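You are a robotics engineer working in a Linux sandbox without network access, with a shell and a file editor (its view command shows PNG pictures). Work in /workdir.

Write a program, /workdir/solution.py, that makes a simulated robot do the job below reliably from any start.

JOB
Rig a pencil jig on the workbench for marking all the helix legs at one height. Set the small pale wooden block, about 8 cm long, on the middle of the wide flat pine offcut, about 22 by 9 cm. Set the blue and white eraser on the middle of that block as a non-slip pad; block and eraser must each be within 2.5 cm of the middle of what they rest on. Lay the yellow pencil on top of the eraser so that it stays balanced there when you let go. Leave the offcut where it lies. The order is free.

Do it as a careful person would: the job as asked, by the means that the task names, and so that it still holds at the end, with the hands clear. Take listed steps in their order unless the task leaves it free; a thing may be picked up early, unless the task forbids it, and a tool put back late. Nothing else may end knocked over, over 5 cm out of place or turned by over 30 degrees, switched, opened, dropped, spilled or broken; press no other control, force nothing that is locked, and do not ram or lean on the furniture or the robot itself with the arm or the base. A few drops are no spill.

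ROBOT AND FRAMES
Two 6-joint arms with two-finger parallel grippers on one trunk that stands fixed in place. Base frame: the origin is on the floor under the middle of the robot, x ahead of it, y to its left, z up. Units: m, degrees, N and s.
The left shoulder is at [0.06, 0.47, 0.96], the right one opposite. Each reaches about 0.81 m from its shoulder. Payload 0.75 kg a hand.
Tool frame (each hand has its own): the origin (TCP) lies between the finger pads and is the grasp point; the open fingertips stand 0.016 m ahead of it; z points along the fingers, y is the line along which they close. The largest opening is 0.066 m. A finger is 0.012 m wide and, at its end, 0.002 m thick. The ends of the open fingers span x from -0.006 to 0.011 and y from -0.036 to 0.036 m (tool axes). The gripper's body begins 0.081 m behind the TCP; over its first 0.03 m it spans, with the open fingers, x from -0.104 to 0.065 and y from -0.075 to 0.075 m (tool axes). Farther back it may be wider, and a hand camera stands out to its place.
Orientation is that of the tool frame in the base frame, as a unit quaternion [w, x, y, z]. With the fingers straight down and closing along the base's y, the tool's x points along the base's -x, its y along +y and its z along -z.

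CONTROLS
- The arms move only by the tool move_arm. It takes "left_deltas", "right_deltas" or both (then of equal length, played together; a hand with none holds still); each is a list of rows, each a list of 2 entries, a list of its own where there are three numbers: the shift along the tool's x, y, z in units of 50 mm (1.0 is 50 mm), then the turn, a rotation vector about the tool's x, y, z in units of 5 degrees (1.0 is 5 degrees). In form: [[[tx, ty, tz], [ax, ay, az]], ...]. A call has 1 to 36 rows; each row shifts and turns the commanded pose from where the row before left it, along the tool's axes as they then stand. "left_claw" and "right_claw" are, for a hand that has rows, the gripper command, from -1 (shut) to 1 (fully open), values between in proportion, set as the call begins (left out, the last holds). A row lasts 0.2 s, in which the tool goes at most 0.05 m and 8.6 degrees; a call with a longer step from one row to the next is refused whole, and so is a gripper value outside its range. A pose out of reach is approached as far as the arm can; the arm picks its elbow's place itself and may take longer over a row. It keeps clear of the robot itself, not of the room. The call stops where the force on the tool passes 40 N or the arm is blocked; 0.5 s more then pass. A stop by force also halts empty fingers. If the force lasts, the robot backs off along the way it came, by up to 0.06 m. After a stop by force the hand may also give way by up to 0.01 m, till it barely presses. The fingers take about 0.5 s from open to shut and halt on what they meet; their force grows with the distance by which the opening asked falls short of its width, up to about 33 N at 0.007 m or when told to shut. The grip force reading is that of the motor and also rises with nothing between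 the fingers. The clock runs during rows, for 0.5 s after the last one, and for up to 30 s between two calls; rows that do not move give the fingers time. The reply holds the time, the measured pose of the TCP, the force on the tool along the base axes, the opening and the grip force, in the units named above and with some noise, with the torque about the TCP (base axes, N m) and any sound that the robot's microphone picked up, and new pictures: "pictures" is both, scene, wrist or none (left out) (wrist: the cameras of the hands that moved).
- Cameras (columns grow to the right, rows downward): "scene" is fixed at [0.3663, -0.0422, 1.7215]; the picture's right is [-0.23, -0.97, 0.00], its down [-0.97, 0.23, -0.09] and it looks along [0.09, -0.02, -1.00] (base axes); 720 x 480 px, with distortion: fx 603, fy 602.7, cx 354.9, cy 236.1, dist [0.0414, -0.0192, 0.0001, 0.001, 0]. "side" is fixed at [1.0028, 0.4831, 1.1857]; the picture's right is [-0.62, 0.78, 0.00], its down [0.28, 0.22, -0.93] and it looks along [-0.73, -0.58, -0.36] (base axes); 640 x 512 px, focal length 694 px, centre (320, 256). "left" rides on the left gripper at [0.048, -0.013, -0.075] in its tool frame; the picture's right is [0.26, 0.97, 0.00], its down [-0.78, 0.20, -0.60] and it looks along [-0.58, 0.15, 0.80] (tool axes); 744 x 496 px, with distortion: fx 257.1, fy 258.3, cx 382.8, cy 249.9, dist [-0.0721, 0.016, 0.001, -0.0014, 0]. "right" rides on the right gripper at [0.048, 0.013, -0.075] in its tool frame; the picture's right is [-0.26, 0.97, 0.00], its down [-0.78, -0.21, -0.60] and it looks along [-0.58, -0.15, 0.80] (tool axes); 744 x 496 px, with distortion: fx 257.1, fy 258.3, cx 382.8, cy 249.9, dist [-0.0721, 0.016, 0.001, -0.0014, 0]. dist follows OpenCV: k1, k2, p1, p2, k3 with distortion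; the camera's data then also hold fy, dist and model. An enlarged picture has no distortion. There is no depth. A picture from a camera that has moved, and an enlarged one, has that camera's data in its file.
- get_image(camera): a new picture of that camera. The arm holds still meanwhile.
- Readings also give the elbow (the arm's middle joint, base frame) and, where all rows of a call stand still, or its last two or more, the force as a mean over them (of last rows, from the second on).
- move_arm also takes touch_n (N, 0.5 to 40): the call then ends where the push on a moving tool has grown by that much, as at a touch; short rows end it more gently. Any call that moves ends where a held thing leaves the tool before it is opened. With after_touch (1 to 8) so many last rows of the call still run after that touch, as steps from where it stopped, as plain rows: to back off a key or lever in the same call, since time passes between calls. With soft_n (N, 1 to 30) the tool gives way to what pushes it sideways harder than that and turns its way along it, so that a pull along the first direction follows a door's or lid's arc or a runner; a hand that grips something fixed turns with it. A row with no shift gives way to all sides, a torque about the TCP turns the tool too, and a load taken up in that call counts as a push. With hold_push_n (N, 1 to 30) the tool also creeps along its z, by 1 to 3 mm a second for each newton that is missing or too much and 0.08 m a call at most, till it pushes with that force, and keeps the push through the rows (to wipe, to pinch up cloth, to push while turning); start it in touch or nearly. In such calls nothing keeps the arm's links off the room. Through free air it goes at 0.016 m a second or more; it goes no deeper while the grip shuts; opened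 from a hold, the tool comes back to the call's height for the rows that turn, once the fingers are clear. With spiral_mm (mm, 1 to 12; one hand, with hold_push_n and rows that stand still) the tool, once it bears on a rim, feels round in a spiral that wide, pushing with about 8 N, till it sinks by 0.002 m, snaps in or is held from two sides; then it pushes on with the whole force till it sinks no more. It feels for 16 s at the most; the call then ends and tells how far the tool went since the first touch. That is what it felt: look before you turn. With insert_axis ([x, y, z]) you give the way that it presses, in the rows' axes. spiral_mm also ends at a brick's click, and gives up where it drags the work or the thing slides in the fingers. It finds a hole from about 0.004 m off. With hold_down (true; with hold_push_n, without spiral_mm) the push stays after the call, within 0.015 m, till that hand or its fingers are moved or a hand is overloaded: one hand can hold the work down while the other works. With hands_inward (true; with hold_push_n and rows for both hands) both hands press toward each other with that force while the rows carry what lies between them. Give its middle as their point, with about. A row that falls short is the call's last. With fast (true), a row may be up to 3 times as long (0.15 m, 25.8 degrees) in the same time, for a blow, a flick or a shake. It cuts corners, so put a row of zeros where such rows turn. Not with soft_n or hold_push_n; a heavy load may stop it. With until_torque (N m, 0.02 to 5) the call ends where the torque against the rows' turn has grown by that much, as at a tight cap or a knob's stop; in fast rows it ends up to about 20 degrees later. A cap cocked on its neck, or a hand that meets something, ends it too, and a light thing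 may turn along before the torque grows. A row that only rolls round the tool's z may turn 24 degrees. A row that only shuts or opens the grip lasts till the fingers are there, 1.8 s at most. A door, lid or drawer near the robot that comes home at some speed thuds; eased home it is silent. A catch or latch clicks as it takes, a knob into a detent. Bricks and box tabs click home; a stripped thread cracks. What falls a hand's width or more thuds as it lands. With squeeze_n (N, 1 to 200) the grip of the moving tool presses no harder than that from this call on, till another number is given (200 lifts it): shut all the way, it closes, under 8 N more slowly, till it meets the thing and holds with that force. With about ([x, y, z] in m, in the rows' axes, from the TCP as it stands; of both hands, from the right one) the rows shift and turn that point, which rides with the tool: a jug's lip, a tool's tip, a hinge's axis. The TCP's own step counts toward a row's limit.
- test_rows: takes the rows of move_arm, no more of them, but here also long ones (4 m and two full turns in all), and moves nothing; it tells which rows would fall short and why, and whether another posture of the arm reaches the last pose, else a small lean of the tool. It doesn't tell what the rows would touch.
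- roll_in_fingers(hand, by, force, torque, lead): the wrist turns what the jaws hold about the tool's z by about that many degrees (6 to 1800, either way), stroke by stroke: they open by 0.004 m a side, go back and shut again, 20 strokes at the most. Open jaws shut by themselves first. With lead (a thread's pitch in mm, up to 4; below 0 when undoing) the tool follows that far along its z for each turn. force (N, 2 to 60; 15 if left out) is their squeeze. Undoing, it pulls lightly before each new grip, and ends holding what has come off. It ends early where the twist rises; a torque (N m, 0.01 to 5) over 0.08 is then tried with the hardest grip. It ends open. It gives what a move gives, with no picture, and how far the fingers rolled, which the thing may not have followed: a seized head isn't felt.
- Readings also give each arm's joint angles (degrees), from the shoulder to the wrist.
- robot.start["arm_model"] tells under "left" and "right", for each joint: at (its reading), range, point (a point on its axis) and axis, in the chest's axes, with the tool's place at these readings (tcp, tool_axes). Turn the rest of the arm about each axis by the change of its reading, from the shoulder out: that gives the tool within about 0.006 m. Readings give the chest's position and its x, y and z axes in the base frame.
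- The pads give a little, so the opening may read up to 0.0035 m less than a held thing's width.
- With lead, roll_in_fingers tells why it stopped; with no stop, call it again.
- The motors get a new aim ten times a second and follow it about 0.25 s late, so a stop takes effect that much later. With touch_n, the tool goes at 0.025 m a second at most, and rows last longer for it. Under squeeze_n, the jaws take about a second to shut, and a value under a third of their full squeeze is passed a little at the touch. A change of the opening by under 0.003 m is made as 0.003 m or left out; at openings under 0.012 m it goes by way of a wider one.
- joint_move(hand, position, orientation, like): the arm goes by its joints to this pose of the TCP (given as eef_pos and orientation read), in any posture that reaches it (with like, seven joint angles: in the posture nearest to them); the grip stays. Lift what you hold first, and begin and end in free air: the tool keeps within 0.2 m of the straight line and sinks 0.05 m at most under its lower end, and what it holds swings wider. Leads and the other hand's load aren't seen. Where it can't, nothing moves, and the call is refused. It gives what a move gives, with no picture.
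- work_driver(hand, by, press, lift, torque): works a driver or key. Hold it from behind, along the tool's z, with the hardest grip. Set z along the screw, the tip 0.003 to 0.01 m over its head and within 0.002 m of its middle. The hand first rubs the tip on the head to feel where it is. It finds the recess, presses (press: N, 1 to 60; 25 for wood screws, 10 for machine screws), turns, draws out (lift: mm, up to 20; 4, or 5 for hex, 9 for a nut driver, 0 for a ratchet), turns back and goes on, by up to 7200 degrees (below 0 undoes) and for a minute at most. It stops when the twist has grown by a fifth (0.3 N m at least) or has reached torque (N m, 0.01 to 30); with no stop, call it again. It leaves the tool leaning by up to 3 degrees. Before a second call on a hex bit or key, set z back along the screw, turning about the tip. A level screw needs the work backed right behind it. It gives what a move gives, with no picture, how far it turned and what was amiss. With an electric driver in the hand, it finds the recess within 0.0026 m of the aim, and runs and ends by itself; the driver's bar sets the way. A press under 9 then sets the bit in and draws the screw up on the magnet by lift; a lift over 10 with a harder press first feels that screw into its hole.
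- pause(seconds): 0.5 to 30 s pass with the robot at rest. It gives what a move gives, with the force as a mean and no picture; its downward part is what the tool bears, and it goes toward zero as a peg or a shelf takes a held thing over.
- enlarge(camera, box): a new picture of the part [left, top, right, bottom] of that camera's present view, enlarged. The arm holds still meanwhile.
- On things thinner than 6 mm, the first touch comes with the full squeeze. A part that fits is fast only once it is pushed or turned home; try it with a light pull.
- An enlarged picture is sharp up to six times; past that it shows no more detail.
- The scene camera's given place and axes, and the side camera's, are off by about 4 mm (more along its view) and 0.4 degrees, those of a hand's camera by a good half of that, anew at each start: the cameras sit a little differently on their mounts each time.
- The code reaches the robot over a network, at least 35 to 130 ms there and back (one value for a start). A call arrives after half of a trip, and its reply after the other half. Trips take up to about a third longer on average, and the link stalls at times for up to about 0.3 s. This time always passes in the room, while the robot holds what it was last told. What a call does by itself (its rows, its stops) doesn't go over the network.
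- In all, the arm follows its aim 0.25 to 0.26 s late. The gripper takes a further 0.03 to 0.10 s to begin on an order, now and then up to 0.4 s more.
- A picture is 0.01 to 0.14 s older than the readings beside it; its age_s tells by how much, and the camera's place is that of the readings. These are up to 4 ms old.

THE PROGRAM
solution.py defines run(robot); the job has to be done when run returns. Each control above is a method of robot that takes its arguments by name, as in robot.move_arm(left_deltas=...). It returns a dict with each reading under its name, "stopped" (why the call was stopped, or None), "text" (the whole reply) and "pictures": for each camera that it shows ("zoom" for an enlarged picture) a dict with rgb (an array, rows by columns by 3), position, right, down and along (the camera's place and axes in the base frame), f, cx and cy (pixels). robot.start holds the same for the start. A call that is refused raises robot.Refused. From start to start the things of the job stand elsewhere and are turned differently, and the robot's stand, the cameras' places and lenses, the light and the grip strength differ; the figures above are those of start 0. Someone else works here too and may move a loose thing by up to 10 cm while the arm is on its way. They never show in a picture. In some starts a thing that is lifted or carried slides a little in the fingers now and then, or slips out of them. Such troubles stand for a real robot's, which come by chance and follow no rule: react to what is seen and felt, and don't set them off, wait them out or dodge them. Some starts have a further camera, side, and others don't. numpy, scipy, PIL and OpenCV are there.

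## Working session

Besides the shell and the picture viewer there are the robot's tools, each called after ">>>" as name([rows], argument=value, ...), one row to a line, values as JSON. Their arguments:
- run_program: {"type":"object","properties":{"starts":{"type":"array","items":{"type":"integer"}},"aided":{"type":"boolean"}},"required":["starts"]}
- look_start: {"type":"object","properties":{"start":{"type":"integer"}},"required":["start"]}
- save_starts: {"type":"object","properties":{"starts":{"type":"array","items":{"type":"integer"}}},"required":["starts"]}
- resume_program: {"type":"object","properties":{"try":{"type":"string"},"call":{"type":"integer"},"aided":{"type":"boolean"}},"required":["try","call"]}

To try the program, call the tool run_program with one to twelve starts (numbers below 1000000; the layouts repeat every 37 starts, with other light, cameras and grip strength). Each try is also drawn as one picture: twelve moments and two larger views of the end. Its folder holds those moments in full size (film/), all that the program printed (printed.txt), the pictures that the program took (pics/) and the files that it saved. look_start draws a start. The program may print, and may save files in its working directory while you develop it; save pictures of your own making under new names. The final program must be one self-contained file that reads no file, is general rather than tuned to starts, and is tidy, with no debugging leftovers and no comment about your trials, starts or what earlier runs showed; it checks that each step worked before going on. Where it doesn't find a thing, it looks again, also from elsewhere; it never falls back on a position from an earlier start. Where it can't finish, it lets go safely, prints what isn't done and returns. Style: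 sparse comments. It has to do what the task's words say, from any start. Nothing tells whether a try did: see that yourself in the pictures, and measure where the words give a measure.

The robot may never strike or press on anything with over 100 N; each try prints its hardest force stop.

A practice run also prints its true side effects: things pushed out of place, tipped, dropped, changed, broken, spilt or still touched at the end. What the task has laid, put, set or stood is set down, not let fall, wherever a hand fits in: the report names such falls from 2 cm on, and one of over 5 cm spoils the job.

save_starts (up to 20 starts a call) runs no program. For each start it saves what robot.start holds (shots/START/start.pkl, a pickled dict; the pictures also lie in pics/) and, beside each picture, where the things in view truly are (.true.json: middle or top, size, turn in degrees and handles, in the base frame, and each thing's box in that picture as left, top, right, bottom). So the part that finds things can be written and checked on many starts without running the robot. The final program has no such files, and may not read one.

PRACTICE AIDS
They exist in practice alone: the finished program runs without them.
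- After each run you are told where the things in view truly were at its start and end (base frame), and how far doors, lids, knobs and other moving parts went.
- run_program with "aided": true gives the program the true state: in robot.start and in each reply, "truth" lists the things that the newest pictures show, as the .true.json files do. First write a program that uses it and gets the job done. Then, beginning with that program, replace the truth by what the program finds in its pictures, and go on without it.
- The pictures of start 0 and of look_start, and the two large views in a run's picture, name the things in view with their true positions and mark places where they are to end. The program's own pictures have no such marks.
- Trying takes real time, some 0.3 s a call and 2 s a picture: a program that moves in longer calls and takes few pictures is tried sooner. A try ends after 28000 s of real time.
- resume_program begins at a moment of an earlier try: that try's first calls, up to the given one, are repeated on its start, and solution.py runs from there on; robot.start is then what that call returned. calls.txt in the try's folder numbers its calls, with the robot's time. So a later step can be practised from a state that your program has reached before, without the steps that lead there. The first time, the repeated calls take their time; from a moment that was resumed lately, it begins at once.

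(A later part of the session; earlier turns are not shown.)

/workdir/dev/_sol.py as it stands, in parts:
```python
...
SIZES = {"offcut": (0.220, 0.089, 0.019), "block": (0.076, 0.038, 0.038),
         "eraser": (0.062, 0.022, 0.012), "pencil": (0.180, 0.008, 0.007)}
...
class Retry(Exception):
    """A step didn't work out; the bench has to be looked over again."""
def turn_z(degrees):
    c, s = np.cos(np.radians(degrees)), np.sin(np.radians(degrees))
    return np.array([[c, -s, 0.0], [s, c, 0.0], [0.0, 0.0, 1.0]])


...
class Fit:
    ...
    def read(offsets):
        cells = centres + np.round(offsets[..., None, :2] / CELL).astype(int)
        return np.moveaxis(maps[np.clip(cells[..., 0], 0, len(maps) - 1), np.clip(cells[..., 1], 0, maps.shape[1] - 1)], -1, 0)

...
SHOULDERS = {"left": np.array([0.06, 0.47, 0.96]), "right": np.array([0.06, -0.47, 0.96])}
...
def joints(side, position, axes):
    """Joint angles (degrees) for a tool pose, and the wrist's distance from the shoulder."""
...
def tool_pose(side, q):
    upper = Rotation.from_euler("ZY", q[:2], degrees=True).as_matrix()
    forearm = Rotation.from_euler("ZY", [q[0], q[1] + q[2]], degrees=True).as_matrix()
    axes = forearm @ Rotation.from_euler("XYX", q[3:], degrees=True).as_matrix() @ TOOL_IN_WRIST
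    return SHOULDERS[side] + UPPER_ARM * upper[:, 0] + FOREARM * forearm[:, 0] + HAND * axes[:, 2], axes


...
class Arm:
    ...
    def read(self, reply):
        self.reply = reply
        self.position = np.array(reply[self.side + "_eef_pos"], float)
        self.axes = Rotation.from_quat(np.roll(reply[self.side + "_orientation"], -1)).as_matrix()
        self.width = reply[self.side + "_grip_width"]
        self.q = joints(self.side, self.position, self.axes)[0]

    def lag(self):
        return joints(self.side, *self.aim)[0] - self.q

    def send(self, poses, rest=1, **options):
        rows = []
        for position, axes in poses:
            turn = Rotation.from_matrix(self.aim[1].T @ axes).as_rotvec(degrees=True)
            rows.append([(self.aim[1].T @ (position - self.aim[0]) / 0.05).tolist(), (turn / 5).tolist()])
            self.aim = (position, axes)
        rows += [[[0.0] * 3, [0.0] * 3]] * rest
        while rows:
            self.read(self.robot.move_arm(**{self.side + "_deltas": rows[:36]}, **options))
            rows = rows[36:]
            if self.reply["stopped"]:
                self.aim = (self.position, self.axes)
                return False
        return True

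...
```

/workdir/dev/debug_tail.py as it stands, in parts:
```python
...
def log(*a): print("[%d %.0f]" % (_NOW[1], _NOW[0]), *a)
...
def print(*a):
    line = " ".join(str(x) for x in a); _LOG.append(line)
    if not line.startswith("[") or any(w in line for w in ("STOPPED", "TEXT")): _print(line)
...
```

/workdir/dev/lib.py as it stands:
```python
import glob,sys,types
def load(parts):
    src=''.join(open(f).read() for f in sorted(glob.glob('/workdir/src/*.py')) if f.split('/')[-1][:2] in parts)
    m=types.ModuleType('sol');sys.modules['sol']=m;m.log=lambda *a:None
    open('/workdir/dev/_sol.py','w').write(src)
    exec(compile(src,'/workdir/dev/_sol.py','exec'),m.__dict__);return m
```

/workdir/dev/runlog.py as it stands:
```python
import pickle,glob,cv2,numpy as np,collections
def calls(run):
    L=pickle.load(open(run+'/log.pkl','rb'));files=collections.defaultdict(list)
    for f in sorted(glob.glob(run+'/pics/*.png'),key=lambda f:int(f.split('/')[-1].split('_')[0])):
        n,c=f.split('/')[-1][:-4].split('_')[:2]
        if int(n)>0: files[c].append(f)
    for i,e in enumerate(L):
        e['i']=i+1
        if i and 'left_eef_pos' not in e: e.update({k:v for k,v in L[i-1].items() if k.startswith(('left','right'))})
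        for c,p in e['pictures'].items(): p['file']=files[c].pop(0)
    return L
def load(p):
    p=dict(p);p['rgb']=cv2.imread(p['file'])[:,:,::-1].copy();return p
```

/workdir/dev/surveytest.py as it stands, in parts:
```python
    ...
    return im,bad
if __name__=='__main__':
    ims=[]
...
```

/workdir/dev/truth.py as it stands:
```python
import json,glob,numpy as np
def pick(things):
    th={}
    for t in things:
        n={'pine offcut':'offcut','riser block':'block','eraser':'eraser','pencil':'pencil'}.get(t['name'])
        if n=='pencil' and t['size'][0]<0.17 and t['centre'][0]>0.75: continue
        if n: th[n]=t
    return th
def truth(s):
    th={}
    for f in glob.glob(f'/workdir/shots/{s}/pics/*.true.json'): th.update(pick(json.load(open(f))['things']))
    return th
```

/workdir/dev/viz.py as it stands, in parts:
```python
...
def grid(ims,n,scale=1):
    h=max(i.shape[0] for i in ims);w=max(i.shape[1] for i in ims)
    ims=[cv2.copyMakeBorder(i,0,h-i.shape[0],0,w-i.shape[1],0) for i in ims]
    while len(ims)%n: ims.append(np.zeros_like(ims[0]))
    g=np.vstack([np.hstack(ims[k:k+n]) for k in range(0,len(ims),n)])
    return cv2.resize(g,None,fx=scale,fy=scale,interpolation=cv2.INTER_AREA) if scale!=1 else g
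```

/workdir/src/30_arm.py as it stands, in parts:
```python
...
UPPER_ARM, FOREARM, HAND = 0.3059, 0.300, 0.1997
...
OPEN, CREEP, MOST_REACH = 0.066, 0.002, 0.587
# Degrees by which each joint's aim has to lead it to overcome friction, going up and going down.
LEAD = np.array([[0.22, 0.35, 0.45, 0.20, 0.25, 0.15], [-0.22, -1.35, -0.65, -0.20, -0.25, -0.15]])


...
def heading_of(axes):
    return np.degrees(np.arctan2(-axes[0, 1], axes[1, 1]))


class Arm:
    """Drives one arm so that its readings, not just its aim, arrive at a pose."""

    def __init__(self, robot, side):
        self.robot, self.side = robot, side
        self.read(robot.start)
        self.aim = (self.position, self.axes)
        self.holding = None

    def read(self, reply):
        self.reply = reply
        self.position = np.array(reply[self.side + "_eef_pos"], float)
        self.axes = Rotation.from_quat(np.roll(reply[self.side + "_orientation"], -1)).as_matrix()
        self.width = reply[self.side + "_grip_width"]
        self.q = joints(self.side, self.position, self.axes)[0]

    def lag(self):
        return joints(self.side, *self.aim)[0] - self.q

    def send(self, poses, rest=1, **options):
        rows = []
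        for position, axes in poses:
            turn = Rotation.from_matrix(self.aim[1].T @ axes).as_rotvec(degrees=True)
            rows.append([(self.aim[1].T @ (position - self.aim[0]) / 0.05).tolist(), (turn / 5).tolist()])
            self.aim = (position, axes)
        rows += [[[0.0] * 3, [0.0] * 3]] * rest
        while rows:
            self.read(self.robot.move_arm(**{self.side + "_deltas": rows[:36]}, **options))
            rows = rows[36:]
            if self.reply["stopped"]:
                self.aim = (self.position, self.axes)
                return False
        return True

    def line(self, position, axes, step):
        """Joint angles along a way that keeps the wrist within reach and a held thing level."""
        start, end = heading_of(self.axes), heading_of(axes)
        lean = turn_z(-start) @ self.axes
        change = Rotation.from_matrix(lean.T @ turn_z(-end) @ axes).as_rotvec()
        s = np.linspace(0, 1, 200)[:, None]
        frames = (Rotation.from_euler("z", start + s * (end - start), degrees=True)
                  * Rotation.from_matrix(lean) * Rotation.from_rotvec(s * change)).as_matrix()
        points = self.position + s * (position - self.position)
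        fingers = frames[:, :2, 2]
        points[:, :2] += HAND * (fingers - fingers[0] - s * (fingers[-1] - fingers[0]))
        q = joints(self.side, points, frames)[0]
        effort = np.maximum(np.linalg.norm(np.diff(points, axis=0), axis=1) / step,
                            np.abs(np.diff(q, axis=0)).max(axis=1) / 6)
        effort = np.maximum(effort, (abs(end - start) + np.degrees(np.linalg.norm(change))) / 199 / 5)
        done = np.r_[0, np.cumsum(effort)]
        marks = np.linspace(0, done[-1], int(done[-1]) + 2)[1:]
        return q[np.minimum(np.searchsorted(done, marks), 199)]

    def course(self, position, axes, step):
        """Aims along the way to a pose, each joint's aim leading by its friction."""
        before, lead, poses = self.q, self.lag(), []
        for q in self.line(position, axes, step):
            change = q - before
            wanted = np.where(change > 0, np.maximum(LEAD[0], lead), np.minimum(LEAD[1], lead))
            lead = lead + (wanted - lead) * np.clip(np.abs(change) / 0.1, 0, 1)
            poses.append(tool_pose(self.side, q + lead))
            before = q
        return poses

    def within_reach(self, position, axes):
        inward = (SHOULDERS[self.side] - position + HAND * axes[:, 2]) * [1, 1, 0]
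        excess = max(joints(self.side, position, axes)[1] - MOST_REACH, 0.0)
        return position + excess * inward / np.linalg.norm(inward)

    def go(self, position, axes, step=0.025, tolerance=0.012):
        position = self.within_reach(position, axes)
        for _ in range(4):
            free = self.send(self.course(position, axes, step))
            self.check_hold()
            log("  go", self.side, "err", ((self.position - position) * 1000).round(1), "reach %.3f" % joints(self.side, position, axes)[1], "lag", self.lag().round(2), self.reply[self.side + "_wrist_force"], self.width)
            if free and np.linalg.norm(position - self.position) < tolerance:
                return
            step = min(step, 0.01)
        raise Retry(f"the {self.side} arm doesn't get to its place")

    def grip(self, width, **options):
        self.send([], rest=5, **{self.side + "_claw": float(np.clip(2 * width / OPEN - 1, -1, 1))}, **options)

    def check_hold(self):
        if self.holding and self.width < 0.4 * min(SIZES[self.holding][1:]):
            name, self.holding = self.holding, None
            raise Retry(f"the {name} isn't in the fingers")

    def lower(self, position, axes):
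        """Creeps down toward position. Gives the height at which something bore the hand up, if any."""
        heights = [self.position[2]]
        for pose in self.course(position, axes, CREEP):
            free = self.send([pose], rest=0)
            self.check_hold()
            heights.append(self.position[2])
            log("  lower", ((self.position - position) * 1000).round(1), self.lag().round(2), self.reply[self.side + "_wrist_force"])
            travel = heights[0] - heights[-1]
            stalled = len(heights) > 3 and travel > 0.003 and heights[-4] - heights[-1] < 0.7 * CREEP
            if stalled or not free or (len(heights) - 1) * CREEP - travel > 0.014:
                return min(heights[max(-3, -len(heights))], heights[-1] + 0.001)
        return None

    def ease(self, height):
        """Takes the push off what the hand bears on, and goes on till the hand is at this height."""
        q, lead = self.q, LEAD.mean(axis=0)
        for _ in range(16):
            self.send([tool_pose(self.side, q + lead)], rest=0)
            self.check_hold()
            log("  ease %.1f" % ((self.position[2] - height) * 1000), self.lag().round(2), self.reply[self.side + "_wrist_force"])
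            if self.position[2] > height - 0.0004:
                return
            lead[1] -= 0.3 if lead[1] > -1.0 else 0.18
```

```bash
cd /workdir/dev; cat > lagdata.py <<'E'
from runlog import *
import lib,sys,re
S=lib.load(['00','10','20','30','40'])
from scipy.spatial.transform import Rotation as R
def series(run):
    """per arm: list of (i, q_aim, q, width, nrows, q_aim path)"""
    L=pickle.load(open(run+'/log.pkl','rb'));out={'left':[],'right':[]}
    import pickle as pk
    n=int(run.split('start')[-1]);st=pk.load(open(f'/workdir/shots/{n%37}/start.pkl','rb')) if n<37 else None
    aim={}
    for s in out:
        aim[s]=(np.array(st[s+'_eef_pos']),R.from_quat(np.roll(st[s+'_orientation'],-1)).as_matrix())
    for i,e in enumerate(L):
        if e['call']!='move_arm': continue
        for s in out:
            rows=e['kw'].get(s+'_deltas')
            if rows is None: continue
            p,a=aim[s];path=[S.joints(s,p,a)[0]]
            for t,r in rows:
                p=p+a@np.array(t)*.05;a=a@R.from_rotvec(np.array(r)*5,degrees=True).as_matrix();path.append(S.joints(s,p,a)[0])
            pos=np.array(e[s+'_eef_pos']);ax=R.from_quat(np.roll(e[s+'_orientation'],-1)).as_matrix()
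            q,reach=S.joints(s,pos,ax)
            out[s].append(dict(i=i+1,aim=path[-1],q=q,width=e[s+'_grip_width'],rows=len(rows),path=np.array(path),reach=reach,pos=pos,stopped=e['stopped']))
            aim[s]=(pos,ax) if e['stopped'] else (p,a)
    return out
if __name__=='__main__':
    import matplotlib;matplotlib.use('Agg');import matplotlib.pyplot as P
    runs=sorted(glob.glob('/workdir/runs/007*'))
    fig,A=P.subplots(6,4,figsize=(20,16));A=A.ravel();k=0
    for run in runs:
        for s,D in series(run).items():
            for a,b in zip(D,D[1:]):
                if b['stopped']: continue
                dq=b['q']-a['q'];lag=b['aim']-b['q'];last=b['path'][-1]-b['path'][max(-4,-len(b['path']))]
                for j,c in ((1,'rb'),(2,'mc')):
                    if abs(dq[j])>.25 and dq[j]*last[j]>0: A[k].plot(np.linalg.norm((b['pos']-S.SHOULDERS[s])[:2]),lag[j],'.' if b['rows']>1 else 'x',color=c[int(dq[j]>0)],ms=7 if b['rows']>1 else 3)
            A[k].set_title(run[18:]+s);A[k].set_ylim(-3.5,3.5);A[k].set_xlim(.25,.75);A[k].grid();k+=1
    P.tight_layout();P.savefig('o.png',dpi=80)
E
python lagdata.py
```

```text
Traceback (most recent call last):
  File "/workdir/dev/lagdata.py", line 27, in <module>
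    import matplotlib;matplotlib.use('Agg');import matplotlib.pyplot as P
    ^^^^^^^^^^^^^^^^^
ModuleNotFoundError: No module named 'matplotlib'
```

```bash
cd /workdir/dev; cat > plot.py <<'E'
import cv2,numpy as np
class Ax:
    def __init__(s,title,xr,yr,w=440,h=250,xs=None,ys=None):
        s.im=np.full((h,w,3),255,np.uint8);s.xr,s.yr,s.w,s.h=xr,yr,w,h
        for y in ys if ys is not None else []:
            cv2.line(s.im,s.p(xr[0],y),s.p(xr[1],y),(200,200,200) if y else (90,90,90));cv2.putText(s.im,f'{y:g}',s.p(xr[0],y),0,.35,(0,0,0))
        for x in xs if xs is not None else []:
            cv2.line(s.im,s.p(x,yr[0]),s.p(x,yr[1]),(200,200,200));cv2.putText(s.im,f'{x:g}',(s.p(x,0)[0],h-3),0,.35,(0,0,0))
        cv2.putText(s.im,title,(30,14),0,.5,(0,0,0));cv2.rectangle(s.im,(0,0),(w-1,h-1),(0,0,0))
    def p(s,x,y): return int((x-s.xr[0])/(s.xr[1]-s.xr[0])*s.w),int((s.yr[1]-y)/(s.yr[1]-s.yr[0])*s.h)
    def dot(s,x,y,c,r=3): cv2.circle(s.im,s.p(x,y),r,c,-1,cv2.LINE_AA)
    def line(s,x,y,c): cv2.polylines(s.im,[np.array([s.p(a,b) for a,b in zip(x,y)],np.int32)],False,c,1,cv2.LINE_AA)
def sheet(A,n):
    ims=[a.im for a in A];ims+=[0*ims[0]]*(-len(ims)%n)
    cv2.imwrite('/workdir/dev/o.png',np.vstack([np.hstack(ims[i:i+n]) for i in range(0,len(ims),n)]))
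E
python - <<'E'
s=open('lagdata.py').read()
s=s[:s.index("if __name__")]+'''if __name__=='__main__':
    from plot import *
    runs=sorted(glob.glob('/workdir/runs/007*'));A=[]
    J=[int(a) for a in sys.argv[1:]]
    for run in runs:
        for s,D in series(run).items():
            ax=Ax(run[18:]+s,(.25,.75),(-3.5,3.5),xs=[.3,.4,.5,.6,.7],ys=range(-3,4));A.append(ax)
            for a,b in zip(D,D[1:]):
                if b['stopped']: continue
                dq=b['q']-a['q'];lag=b['aim']-b['q'];last=b['path'][-1]-b['path'][max(-4,-len(b['path']))]
                for j,c in zip(J,([(0,0,255),(255,0,0)],[(0,170,255),(0,170,0)])):
                    if abs(dq[j])>.15 and dq[j]*last[j]>0: ax.dot(np.linalg.norm((b['pos']-S.SHOULDERS[s])[:2]),lag[j],c[int(dq[j]>0)],3 if b['rows']>1 else 1)
    sheet(A,4)
'''
open('lagdata.py','w').write(s)
E
python lagdata.py 1 2
```

```text
(no output)
```

View /workdir/dev/o.png

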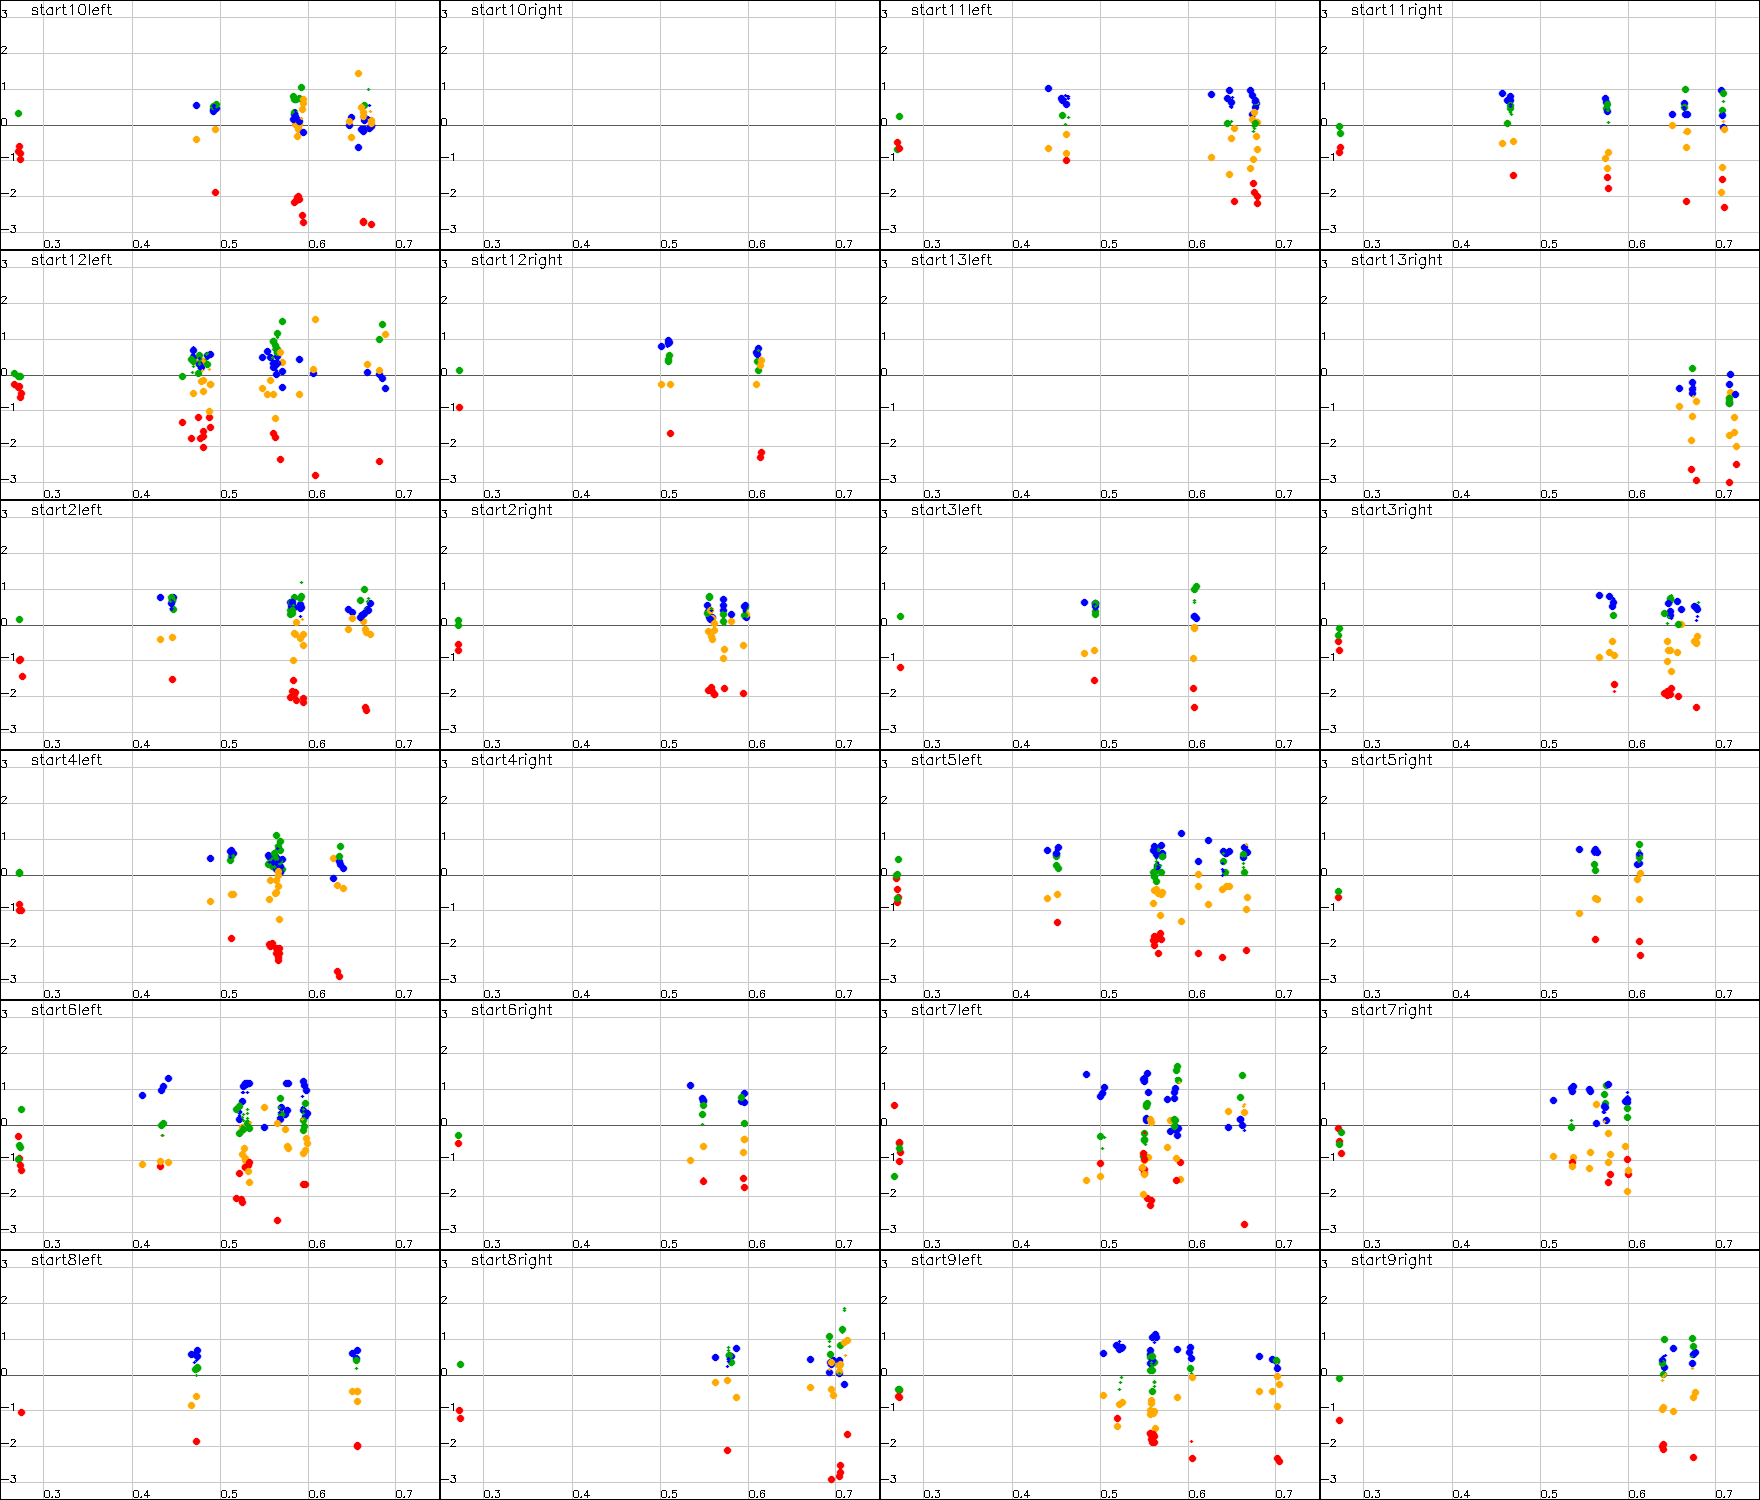

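```bash
cd /workdir/dev; cat > lagfit.py <<'E'
from lagdata import *
from scipy.optimize import minimize
data=[]
for run in sorted(glob.glob('/workdir/runs/00[67]*')):
    for s,D in series(run).items():
        if len(D)>5: data.append((run,s,D))
def half(P,s,pos):
    r=np.linalg.norm((pos-S.SHOULDERS[s])[:2]);w=P[:6].copy();w[1]+=P[6]*(r-.55);w[2]+=P[7]*(r-.55);return np.abs(w)
def evaluate(P,gain=1.0,verbose=False):
    E=[];Q=[];info=[]
    for run,s,D in data:
        c=np.array([0,-.7,0,0,0,0.])
        for a,b in zip(D,D[1:]):
            if a['stopped'] or b['stopped']: continue
            w=half(P,s,b['pos']);q=a['q'].copy();path=b['path']
            for aim in path[1:]: q=np.clip(q,aim-c-w,aim-c+w)
            free=b['rows']>1 and b['pos'][2]<.93 and b['rows']!=5
            if free:
                E.append((S.tool_pose(s,q)[0]-S.tool_pose(s,b['q'])[0])*1000);Q.append(q-b['q']);info.append((run[14:],s,b['i'],b['rows']))
            if b['rows']>1:
                lag=b['aim']-b['q'];moved=np.abs(b['q']-a['q'])>.08
                # direction in which each joint's aim last pressed
                d=np.sign(lag-c);pressed=np.abs(b['aim']-c-q)>w-1e-6
                dq=np.sign(b['q']-a['q'])
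                big=np.abs(b['q']-a['q'])>.08
                last=np.where(pressed,np.sign(b['aim']-c-q),dq)
                c=np.where(big&(last==dq)|pressed&big,c+gain*(lag-last*w-c),c)
                c=np.clip(c,lag-w,lag+w)
    return np.array(E),np.array(Q),info
P=np.array([.25,1.2,.45,.2,.25,.15,1.5,0])
if __name__=='__main__':
    for g in (1,.7,.4):
        E,Q,_=evaluate(P,g);print(g,len(E),np.sqrt((E**2).mean(0)).round(2),np.percentile(abs(E),[90,99],axis=0).round(1).tolist(),np.sqrt((Q**2).mean(0)).round(2))
    for j in range(6):
        for w in np.array([.1,.2,.3,.4,.5,.6,.8])+(.7 if j==1 else 0):
            p=P.copy();p[j]=w;E,Q,_=evaluate(p,1);print(j,round(w,2),np.abs(Q[:,j]).mean().round(3),np.sqrt((E**2).mean(0)).round(2))
E
python lagfit.py; grep -h "  go" ../runs/007*/log.txt | sed 's/.*err \[//; s/\].*//' | python -c "
import sys,numpy as np
E=np.array([[float(x) for x in l.split()] for l in sys.stdin]);print(len(E),np.sqrt((E**2).mean(0)),np.percentile(abs(E),[90,99],axis=0))"
```

```text
1 342 [1.4  1.52 3.13] [[2.3, 2.4, 4.0], [3.6, 4.6, 14.5]] [0.18 0.36 0.49 0.4  0.4  0.42]
0.7 342 [1.22 1.38 2.79] [[2.0, 2.3, 3.9], [3.3, 3.8, 9.6]] [0.16 0.34 0.44 0.37 0.36 0.41]
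0.4 342 [1.21 1.45 2.71] [[1.9, 2.3, 4.1], [3.3, 4.2, 7.1]] [0.17 0.34 0.43 0.37 0.34 0.41]
0 0.1 0.092 [1.18 1.28 3.13]
0 0.2 0.106 [1.23 1.31 3.13]
0 0.3 0.157 [1.6  1.79 3.13]
0 0.4 0.202 [2.03 2.34 3.13]
0 0.5 0.24 [2.48 2.9  3.13]
0 0.6 0.274 [2.9  3.44 3.13]
0 0.8 0.329 [3.7  4.41 3.13]
1 0.8 0.355 [1.51 1.6  5.1 ]
1 0.9 0.305 [1.47 1.57 4.24]
1 1.0 0.263 [1.44 1.55 3.53]
1 1.1 0.233 [1.42 1.54 3.12]
1 1.2 0.238 [1.4  1.52 3.13]
1 1.3 0.275 [1.38 1.51 3.57]
1 1.5 0.399 [1.37 1.51 5.21]
2 0.1 0.492 [2.29 1.94 4.5 ]
2 0.2 0.427 [1.96 1.73 3.99]
2 0.3 0.383 [1.65 1.58 3.49]
2 0.4 0.366 [1.45 1.52 3.21]
2 0.5 0.378 [1.39 1.56 3.12]
2 0.6 0.439 [1.59 1.74 3.27]
2 0.8 0.596 [2.2  2.22 3.96]
3 0.1 0.286 [1.4  1.54 3.12]
3 0.2 0.305 [1.4  1.52 3.13]
3 0.3 0.349 [1.42 1.53 3.14]
3 0.4 0.399 [1.48 1.54 3.2 ]
3 0.5 0.457 [1.55 1.6  3.22]
3 0.6 0.515 [1.64 1.66 3.26]
3 0.8 0.618 [1.83 1.82 3.33]
4 0.1 0.309 [1.34 1.58 3.12]
4 0.2 0.304 [1.36 1.53 3.12]
4 0.3 0.346 [1.44 1.54 3.13]
4 0.4 0.407 [1.59 1.62 3.15]
4 0.5 0.493 [1.77 1.75 3.18]
4 0.6 0.581 [1.99 1.93 3.23]
4 0.8 0.764 [2.45 2.35 3.32]
5 0.1 0.328 [1.4  1.52 3.13]
5 0.2 0.336 [1.4  1.52 3.13]
5 0.3 0.365 [1.4  1.52 3.13]
5 0.4 0.412 [1.4  1.52 3.13]
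5 0.5 0.478 [1.4  1.52 3.13]
5 0.6 0.54 [1.4  1.52 3.13]
5 0.8 0.665 [1.4  1.52 3.13]
538 [1.82485932 1.92779995 4.48326919] [[ 2.6    3.     6.83 ]
 [ 6.752  7.063 14.478]]
```

```bash
cd /workdir/dev; cat > held2.py <<'E'
from runlog import *
from viz import grid
ims=[]
for run in sorted(glob.glob('/workdir/runs/00[67]*')):
    L=[e for e in calls(run) if 'fit' in e and e['fit']['holding']=='pencil']
    for e in L[-1:]:
        c,p=list(e['pictures'].items())[0];im=cv2.imread(p['file'])[150:310,320:450]
        im=cv2.resize(im,None,fx=2.6,fy=2.6,interpolation=cv2.INTER_CUBIC)
        cv2.putText(im,f"{run[18:]} {c}",(5,im.shape[0]-8),0,.7,(0,255,255),2);ims.append(im)
cv2.imwrite('/workdir/dev/o.png',grid(ims,5,1))
E
python held2.py;  awk -F'[][ ]' '$2>=136 && $2<=151' ../runs/007_start12/log.txt | cut -c1-200
```

```text
[136 210]   go left err [-0.3 -1.8  0.4] reach 0.550 lag [-0.03  0.63  0.64 -0.46 -0.4   0.5 ] [4.8, 0.4, 4.3] 0.0351
[137 210] LOOK pencil rot [ 0.4 -1.2 -1.7] t [ 1.  -0.8  2.1] off 0.74 blo nan era nan pen 0.64 
[138 212]   go left err [ 0.9 -0.5 -0.4] reach 0.548 lag [ 0.27  0.33  1.17 -0.64 -0.63  0.59] [1.5, -0.2, 5.5] 0.0351
[139 212] LOOK pencil rot [ 0.1 -1.2 -1.8] t [ 0.9 -0.8  1.9] off nan blo nan era nan pen 0.63 
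[140 214]   lower [ 1.2  0.2 25.8] [ 0.2   0.41  1.04 -0.55 -0.51  0.45] [2.8, -0.4, 4.3]
[141 215]   lower [ 1.1  0.1 24. ] [ 0.22  0.42  1.05 -0.56 -0.53  0.47] [4.2, -1.4, 5.3]
[142 216]   lower [ 0.1  0.4 21.2] [ 0.21  0.56  0.61 -0.52 -0.26  0.33] [3.2, -0.7, 4.9]
[143 216]   lower [-0.4  0.1 18.6] [ 0.19  0.48  0.61 -0.36 -0.33  0.32] [-10.9, 0.6, 3.2]
[144 217]   lower [-1.5  0.7 16.4] [ 0.06  0.35  0.78 -0.18 -0.89  0.33] [-9.6, 1.0, 4.2]
[145 218]   lower [-1.5  1.3 14.4] [-0.03  0.27  0.91 -0.1  -1.07  0.15] [-6.6, 0.6, 4.3]
[146 219]   lower [-1.4  1.2 13.8] [ 0.02  0.42  0.93 -0.24 -1.11  0.38] [-8.7, 1.9, 6.0]
[147 219]   lower [-1.3  1.2 13.8] [ 0.02  0.55  1.08 -0.3  -1.36  0.5 ] [-12.8, 1.9, 7.2]
[148 220]   lower [-0.3  1.  13.7] [-0.    0.68  1.16 -0.17 -1.28  0.28] [0.8, 1.2, 9.3]
[148 220]   contact -3.7
[149 221]   ease 2.4 [ 0.02 -0.57  0.34 -0.07 -0.17  0.15] [-15.1, 1.5, -2.5]
[150 224]   grip 0.0 [3.4 0.6 2.1]
[151 226]   go left err [ 1.3  0.4 -3.1] reach 0.574 lag [-0.09 -2.36  0.64  0.19 -0.59  0.  ] [-0.6, -0.4, -7.7] 0.0
```

View /workdir/dev/o.png

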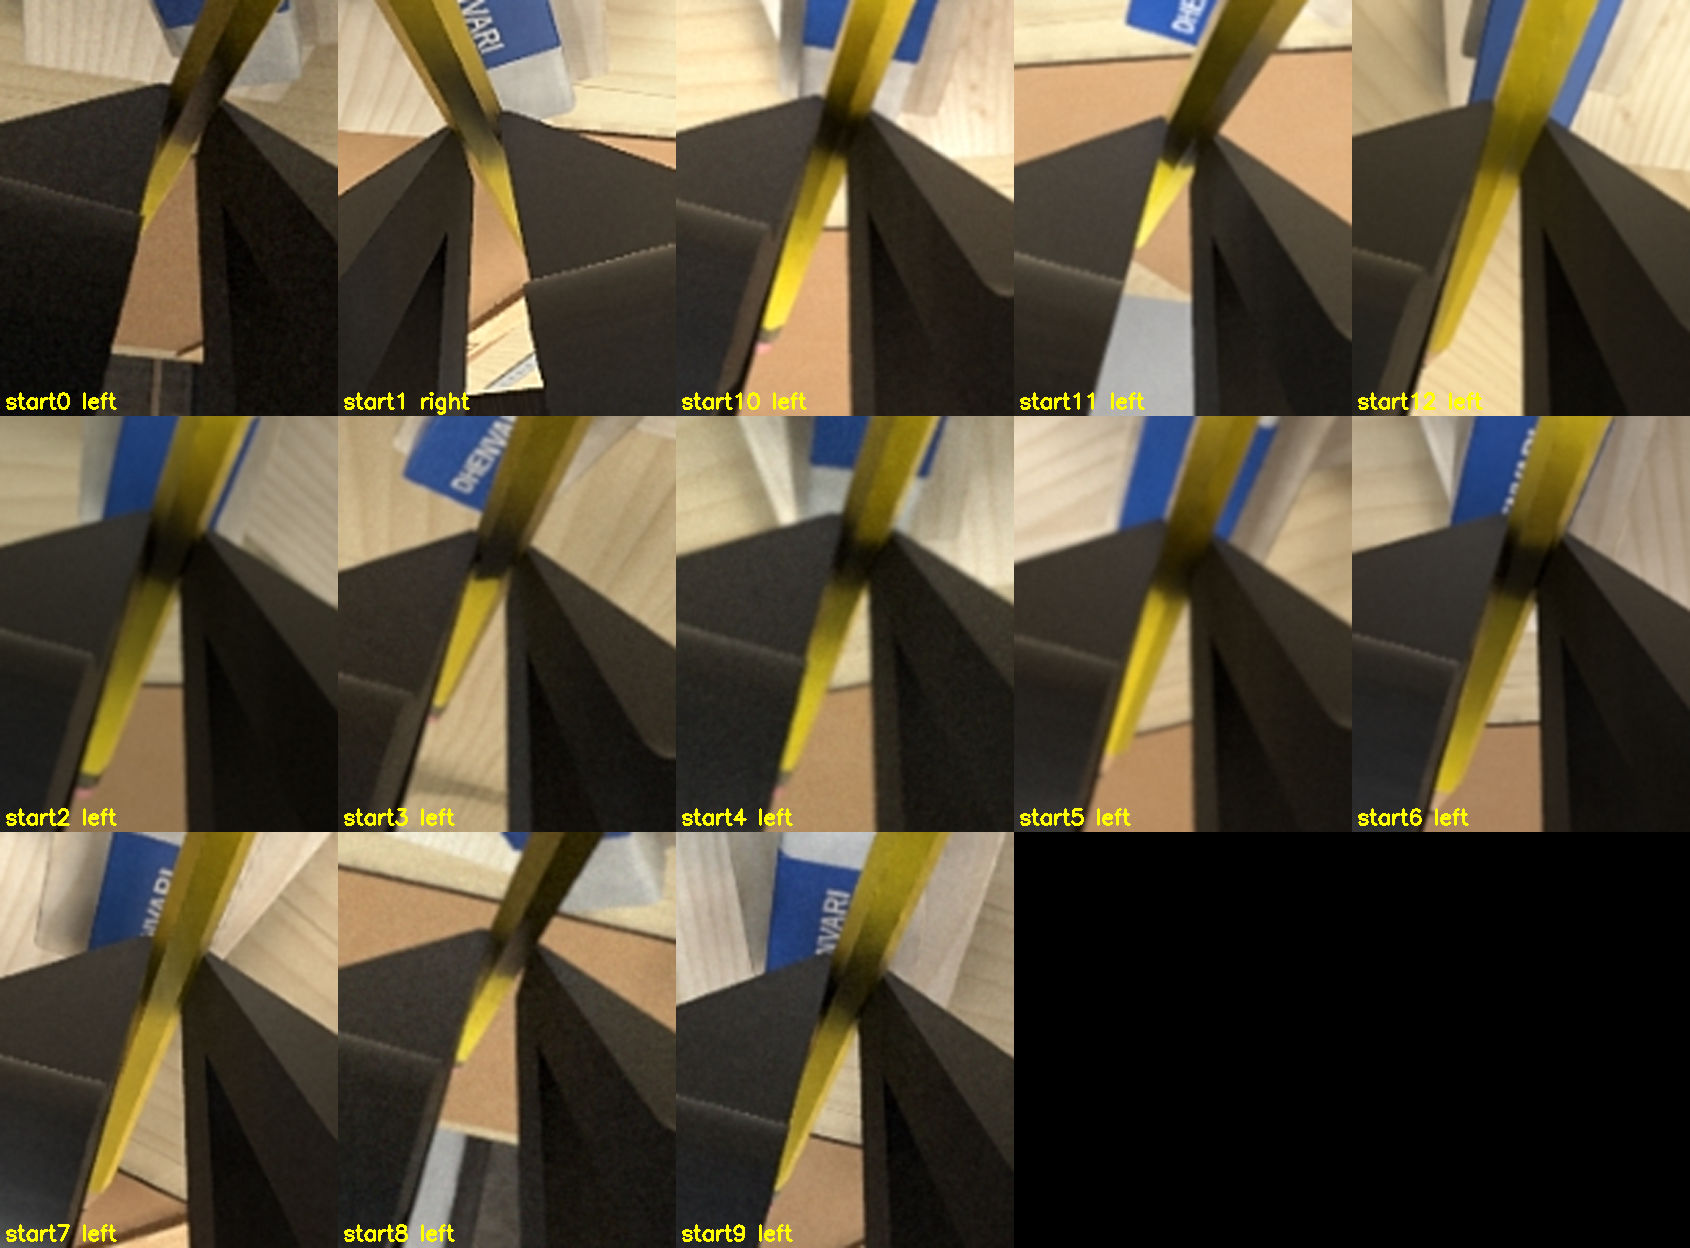

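```bash
cd /workdir; cp -r src dev/src_007; python - <<'E'
s=open('src/30_arm.py').read()
s=s.replace('''# Degrees by which each joint's aim has to lead it to overcome friction, going up and going down.
LEAD = np.array([[0.22, 0.35, 0.45, 0.20, 0.25, 0.15], [-0.22, -1.35, -0.65, -0.20, -0.25, -0.15]])
''','')
s=s[:s.index('class Arm:')]+'''class Arm:
    """Drives one arm so that its readings, not just its aim, arrive at a pose.

    A joint's aim has to lead it by its sag, which is learnt on the way, plus or minus its friction.
    """

    def __init__(self, robot, side):
        self.robot, self.side = robot, side
        self.read(robot.start)
        self.aim = (self.position, self.axes)
        self.sag = np.array([0.0, -0.7, 0.0, 0.0, 0.0, 0.0])
        self.holding = None

    def read(self, reply):
        self.reply = reply
        self.position = np.array(reply[self.side + "_eef_pos"], float)
        self.axes = Rotation.from_quat(np.roll(reply[self.side + "_orientation"], -1)).as_matrix()
        self.width = reply[self.side + "_grip_width"]
        self.q = joints(self.side, self.position, self.axes)[0]

    def lag(self):
        return joints(self.side, *self.aim)[0] - self.q

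    def friction(self):
        span = np.linalg.norm((self.position - SHOULDERS[self.side])[:2])
        return np.array([0.16, 0.3 + 1.5 * span, 0.4, 0.15, 0.17, 0.12])

    def send(self, poses, rest=1, **options):
        """Moves the aim through these poses; False if the arm was stopped."""
        aims = [self.aim]
        for position, axes in poses + [(poses or aims)[-1]] * rest:
            shift, turn = position - aims[-1][0], Rotation.from_matrix(axes @ aims[-1][1].T).as_rotvec()
            count = int(max(np.linalg.norm(shift) / 0.048, np.degrees(np.linalg.norm(turn)) / 8.2)) + 1
            for _ in range(count):
                aims.append((aims[-1][0] + shift / count, Rotation.from_rotvec(turn / count).as_matrix() @ aims[-1][1]))
        for first in range(0, len(aims) - 1, 36):
            part = aims[first:first + 37]
            rows = [[(axes.T @ (to - position) / 0.05).tolist(),
                     (Rotation.from_matrix(axes.T @ turned).as_rotvec(degrees=True) / 5).tolist()]
                    for (position, axes), (to, turned) in zip(part, part[1:])]
            self.read(self.robot.move_arm(**{self.side + "_deltas": rows}, **options))
            self.aim = part[-1]
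            if self.reply["stopped"]:
                self.aim, self.sag = (self.position, self.axes), np.zeros(6)
                return False
        return True

    def line(self, position, axes, step):
        """Joint angles along a way that keeps the wrist within reach and a held thing level."""
        start, end = heading_of(self.axes), heading_of(axes)
        lean = turn_z(-start) @ self.axes
        change = Rotation.from_matrix(lean.T @ turn_z(-end) @ axes).as_rotvec()
        s = np.linspace(0, 1, 200)[:, None]
        frames = (Rotation.from_euler("z", start + s * (end - start), degrees=True)
                  * Rotation.from_matrix(lean) * Rotation.from_rotvec(s * change)).as_matrix()
        points = self.position + s * (position - self.position)
        fingers = frames[:, :2, 2]
        points[:, :2] += HAND * (fingers - fingers[0] - s * (fingers[-1] - fingers[0]))
        q = joints(self.side, points, frames)[0]
        effort = np.maximum(np.linalg.norm(np.diff(points, axis=0), axis=1) / step,
                            np.abs(np.diff(q, axis=0)).max(axis=1) / 6)
        effort = np.maximum(effort, (abs(end - start) + np.degrees(np.linalg.norm(change))) / 199 / 5)
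        done = np.r_[0, np.cumsum(effort)]
        marks = np.linspace(0, done[-1], int(done[-1]) + 2)[1:]
        return q[np.minimum(np.searchsorted(done, marks), 199)]

    def course(self, position, axes, step):
        """Aims along the way to a pose."""
        before, lead, poses = self.q, self.lag(), []
        for q in self.line(position, axes, step):
            wanted = self.sag + np.sign(q - before) * self.friction()
            lead = lead + (wanted - lead) * np.clip(np.abs(q - before) / 0.1, 0, 1)
            poses.append(tool_pose(self.side, q + lead))
            before = q
        return poses

    def within_reach(self, position, axes):
        inward = (SHOULDERS[self.side] - position + HAND * axes[:, 2]) * [1, 1, 0]
        excess = max(joints(self.side, position, axes)[1] - MOST_REACH, 0.0)
        return position + excess * inward / np.linalg.norm(inward)

    def go(self, position, axes, step=0.025, tolerance=0.012):
        position = self.within_reach(position, axes)
        for _ in range(4):
            free = self.send(self.course(position, axes, step))
            self.check_hold()
            log("  go", self.side, "err", ((self.position - position) * 1000).round(1), "reach %.3f" % joints(self.side, position, axes)[1], "lag", self.lag().round(2), "sag", self.sag.round(2), self.reply[self.side + "_wrist_force"], self.width)
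            if free:
                self.sag = np.clip(self.sag + 0.6 * (joints(self.side, position, axes)[0] - self.q),
                                   self.lag() - self.friction(), self.lag() + self.friction())
                if np.linalg.norm(position - self.position) < tolerance:
                    return
            step = min(step, 0.01)
        raise Retry(f"the {self.side} arm doesn't get to its place")

    def grip(self, width, **options):
        self.send([], rest=5, **{self.side + "_claw": float(np.clip(2 * width / OPEN - 1, -1, 1))}, **options)

    def check_hold(self):
        if self.holding and self.width < 0.4 * min(SIZES[self.holding][1:]):
            name, self.holding = self.holding, None
            raise Retry(f"the {name} isn't in the fingers")

    def lower(self, position, axes):
        """Creeps down toward position. Gives the height at which something bore the hand up, if any."""
        heights = [self.position[2]]
        for pose in self.course(position, axes, CREEP):
            free = self.send([pose], rest=0)
            self.check_hold()
            heights.append(self.position[2])
            log("  lower", ((self.position - position) * 1000).round(1), self.lag().round(2), self.reply[self.side + "_wrist_force"])
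            travel = heights[0] - heights[-1]
            stalled = len(heights) > 3 and travel > 0.003 and heights[-4] - heights[-1] < 0.7 * CREEP
            if stalled or not free or (len(heights) - 1) * CREEP - travel > 0.014:
                return min(heights[max(-3, -len(heights))], heights[-1] + 0.001)
        return None

    def ease(self, height):
        """Takes the push off what the hand bears on, and goes on till the hand is at this height."""
        q, friction = self.q, self.friction()
        lead = np.clip(self.lag(), self.sag - friction / 2, self.sag + friction / 2)
        lead[1] = self.sag[1] - 0.3 * friction[1]
        for _ in range(20):
            self.send([tool_pose(self.side, q + lead)], rest=0)
            self.check_hold()
            log("  ease %.1f" % ((self.position[2] - height) * 1000), self.lag().round(2), self.reply[self.side + "_wrist_force"])
            if self.position[2] > height - 0.0004:
                return
            lead[1] -= 0.13
'''
open('src/30_arm.py','w').write(s)
E
cat dev/plantest.py
```

```text
from lib import load
from truth import *
import time,sys
S=load(['00','30','40'])
bare=lambda p: np.minimum(p[...,0]-0.39,0.70-p[...,0])
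for s in range(37):
    th=truth(s)
    if s==12: th['pencil']=dict(centre=[.6,.29,.803],yaw=90)
    T={n:S.Thing(n,np.array(t['centre']),t['yaw'],np.array(S.SIZES[n])) for n,t in th.items()}
    o=f'{s:2d}';t0=time.time()
    for n,b in S.STEPS:
        o+=' | '
        for k in range(3):
            P=S.Planner(T,n,b,bare);g=P.grasp()
            if g is None: o+='NONE';break
            c,spot,h,final=P.destination(g.side,g.tilt,g.depth)
            sk=S.wrap(g.heading-T[n].yaw,180)
            t=T[n];pp=np.r_[t.centre[:2],t.foot]+S.grasp_offset(g.heading,g.tilt,g.depth,n)
            d1=S.joints(g.side,pp,S.tool_axes(g.heading,g.tilt))[1];d2=S.joints(g.side,spot+S.grasp_offset(h,g.tilt,g.depth,n),S.tool_axes(h,g.tilt))[1]
            o+=f"{g.side[0].upper()} t{g.tilt:.0f} s{sk:.0f} {d1*100:.0f}>{d2*100:.0f} h{h:.0f}"+(f' c{P.cost:.0f}' if final else ' => ')
            T[n]=S.Thing(n,spot+[0,0,t.size[2]/2],h,t.size)
            if final:break
    print(o,f'{time.time()-t0:.0f}s')
```

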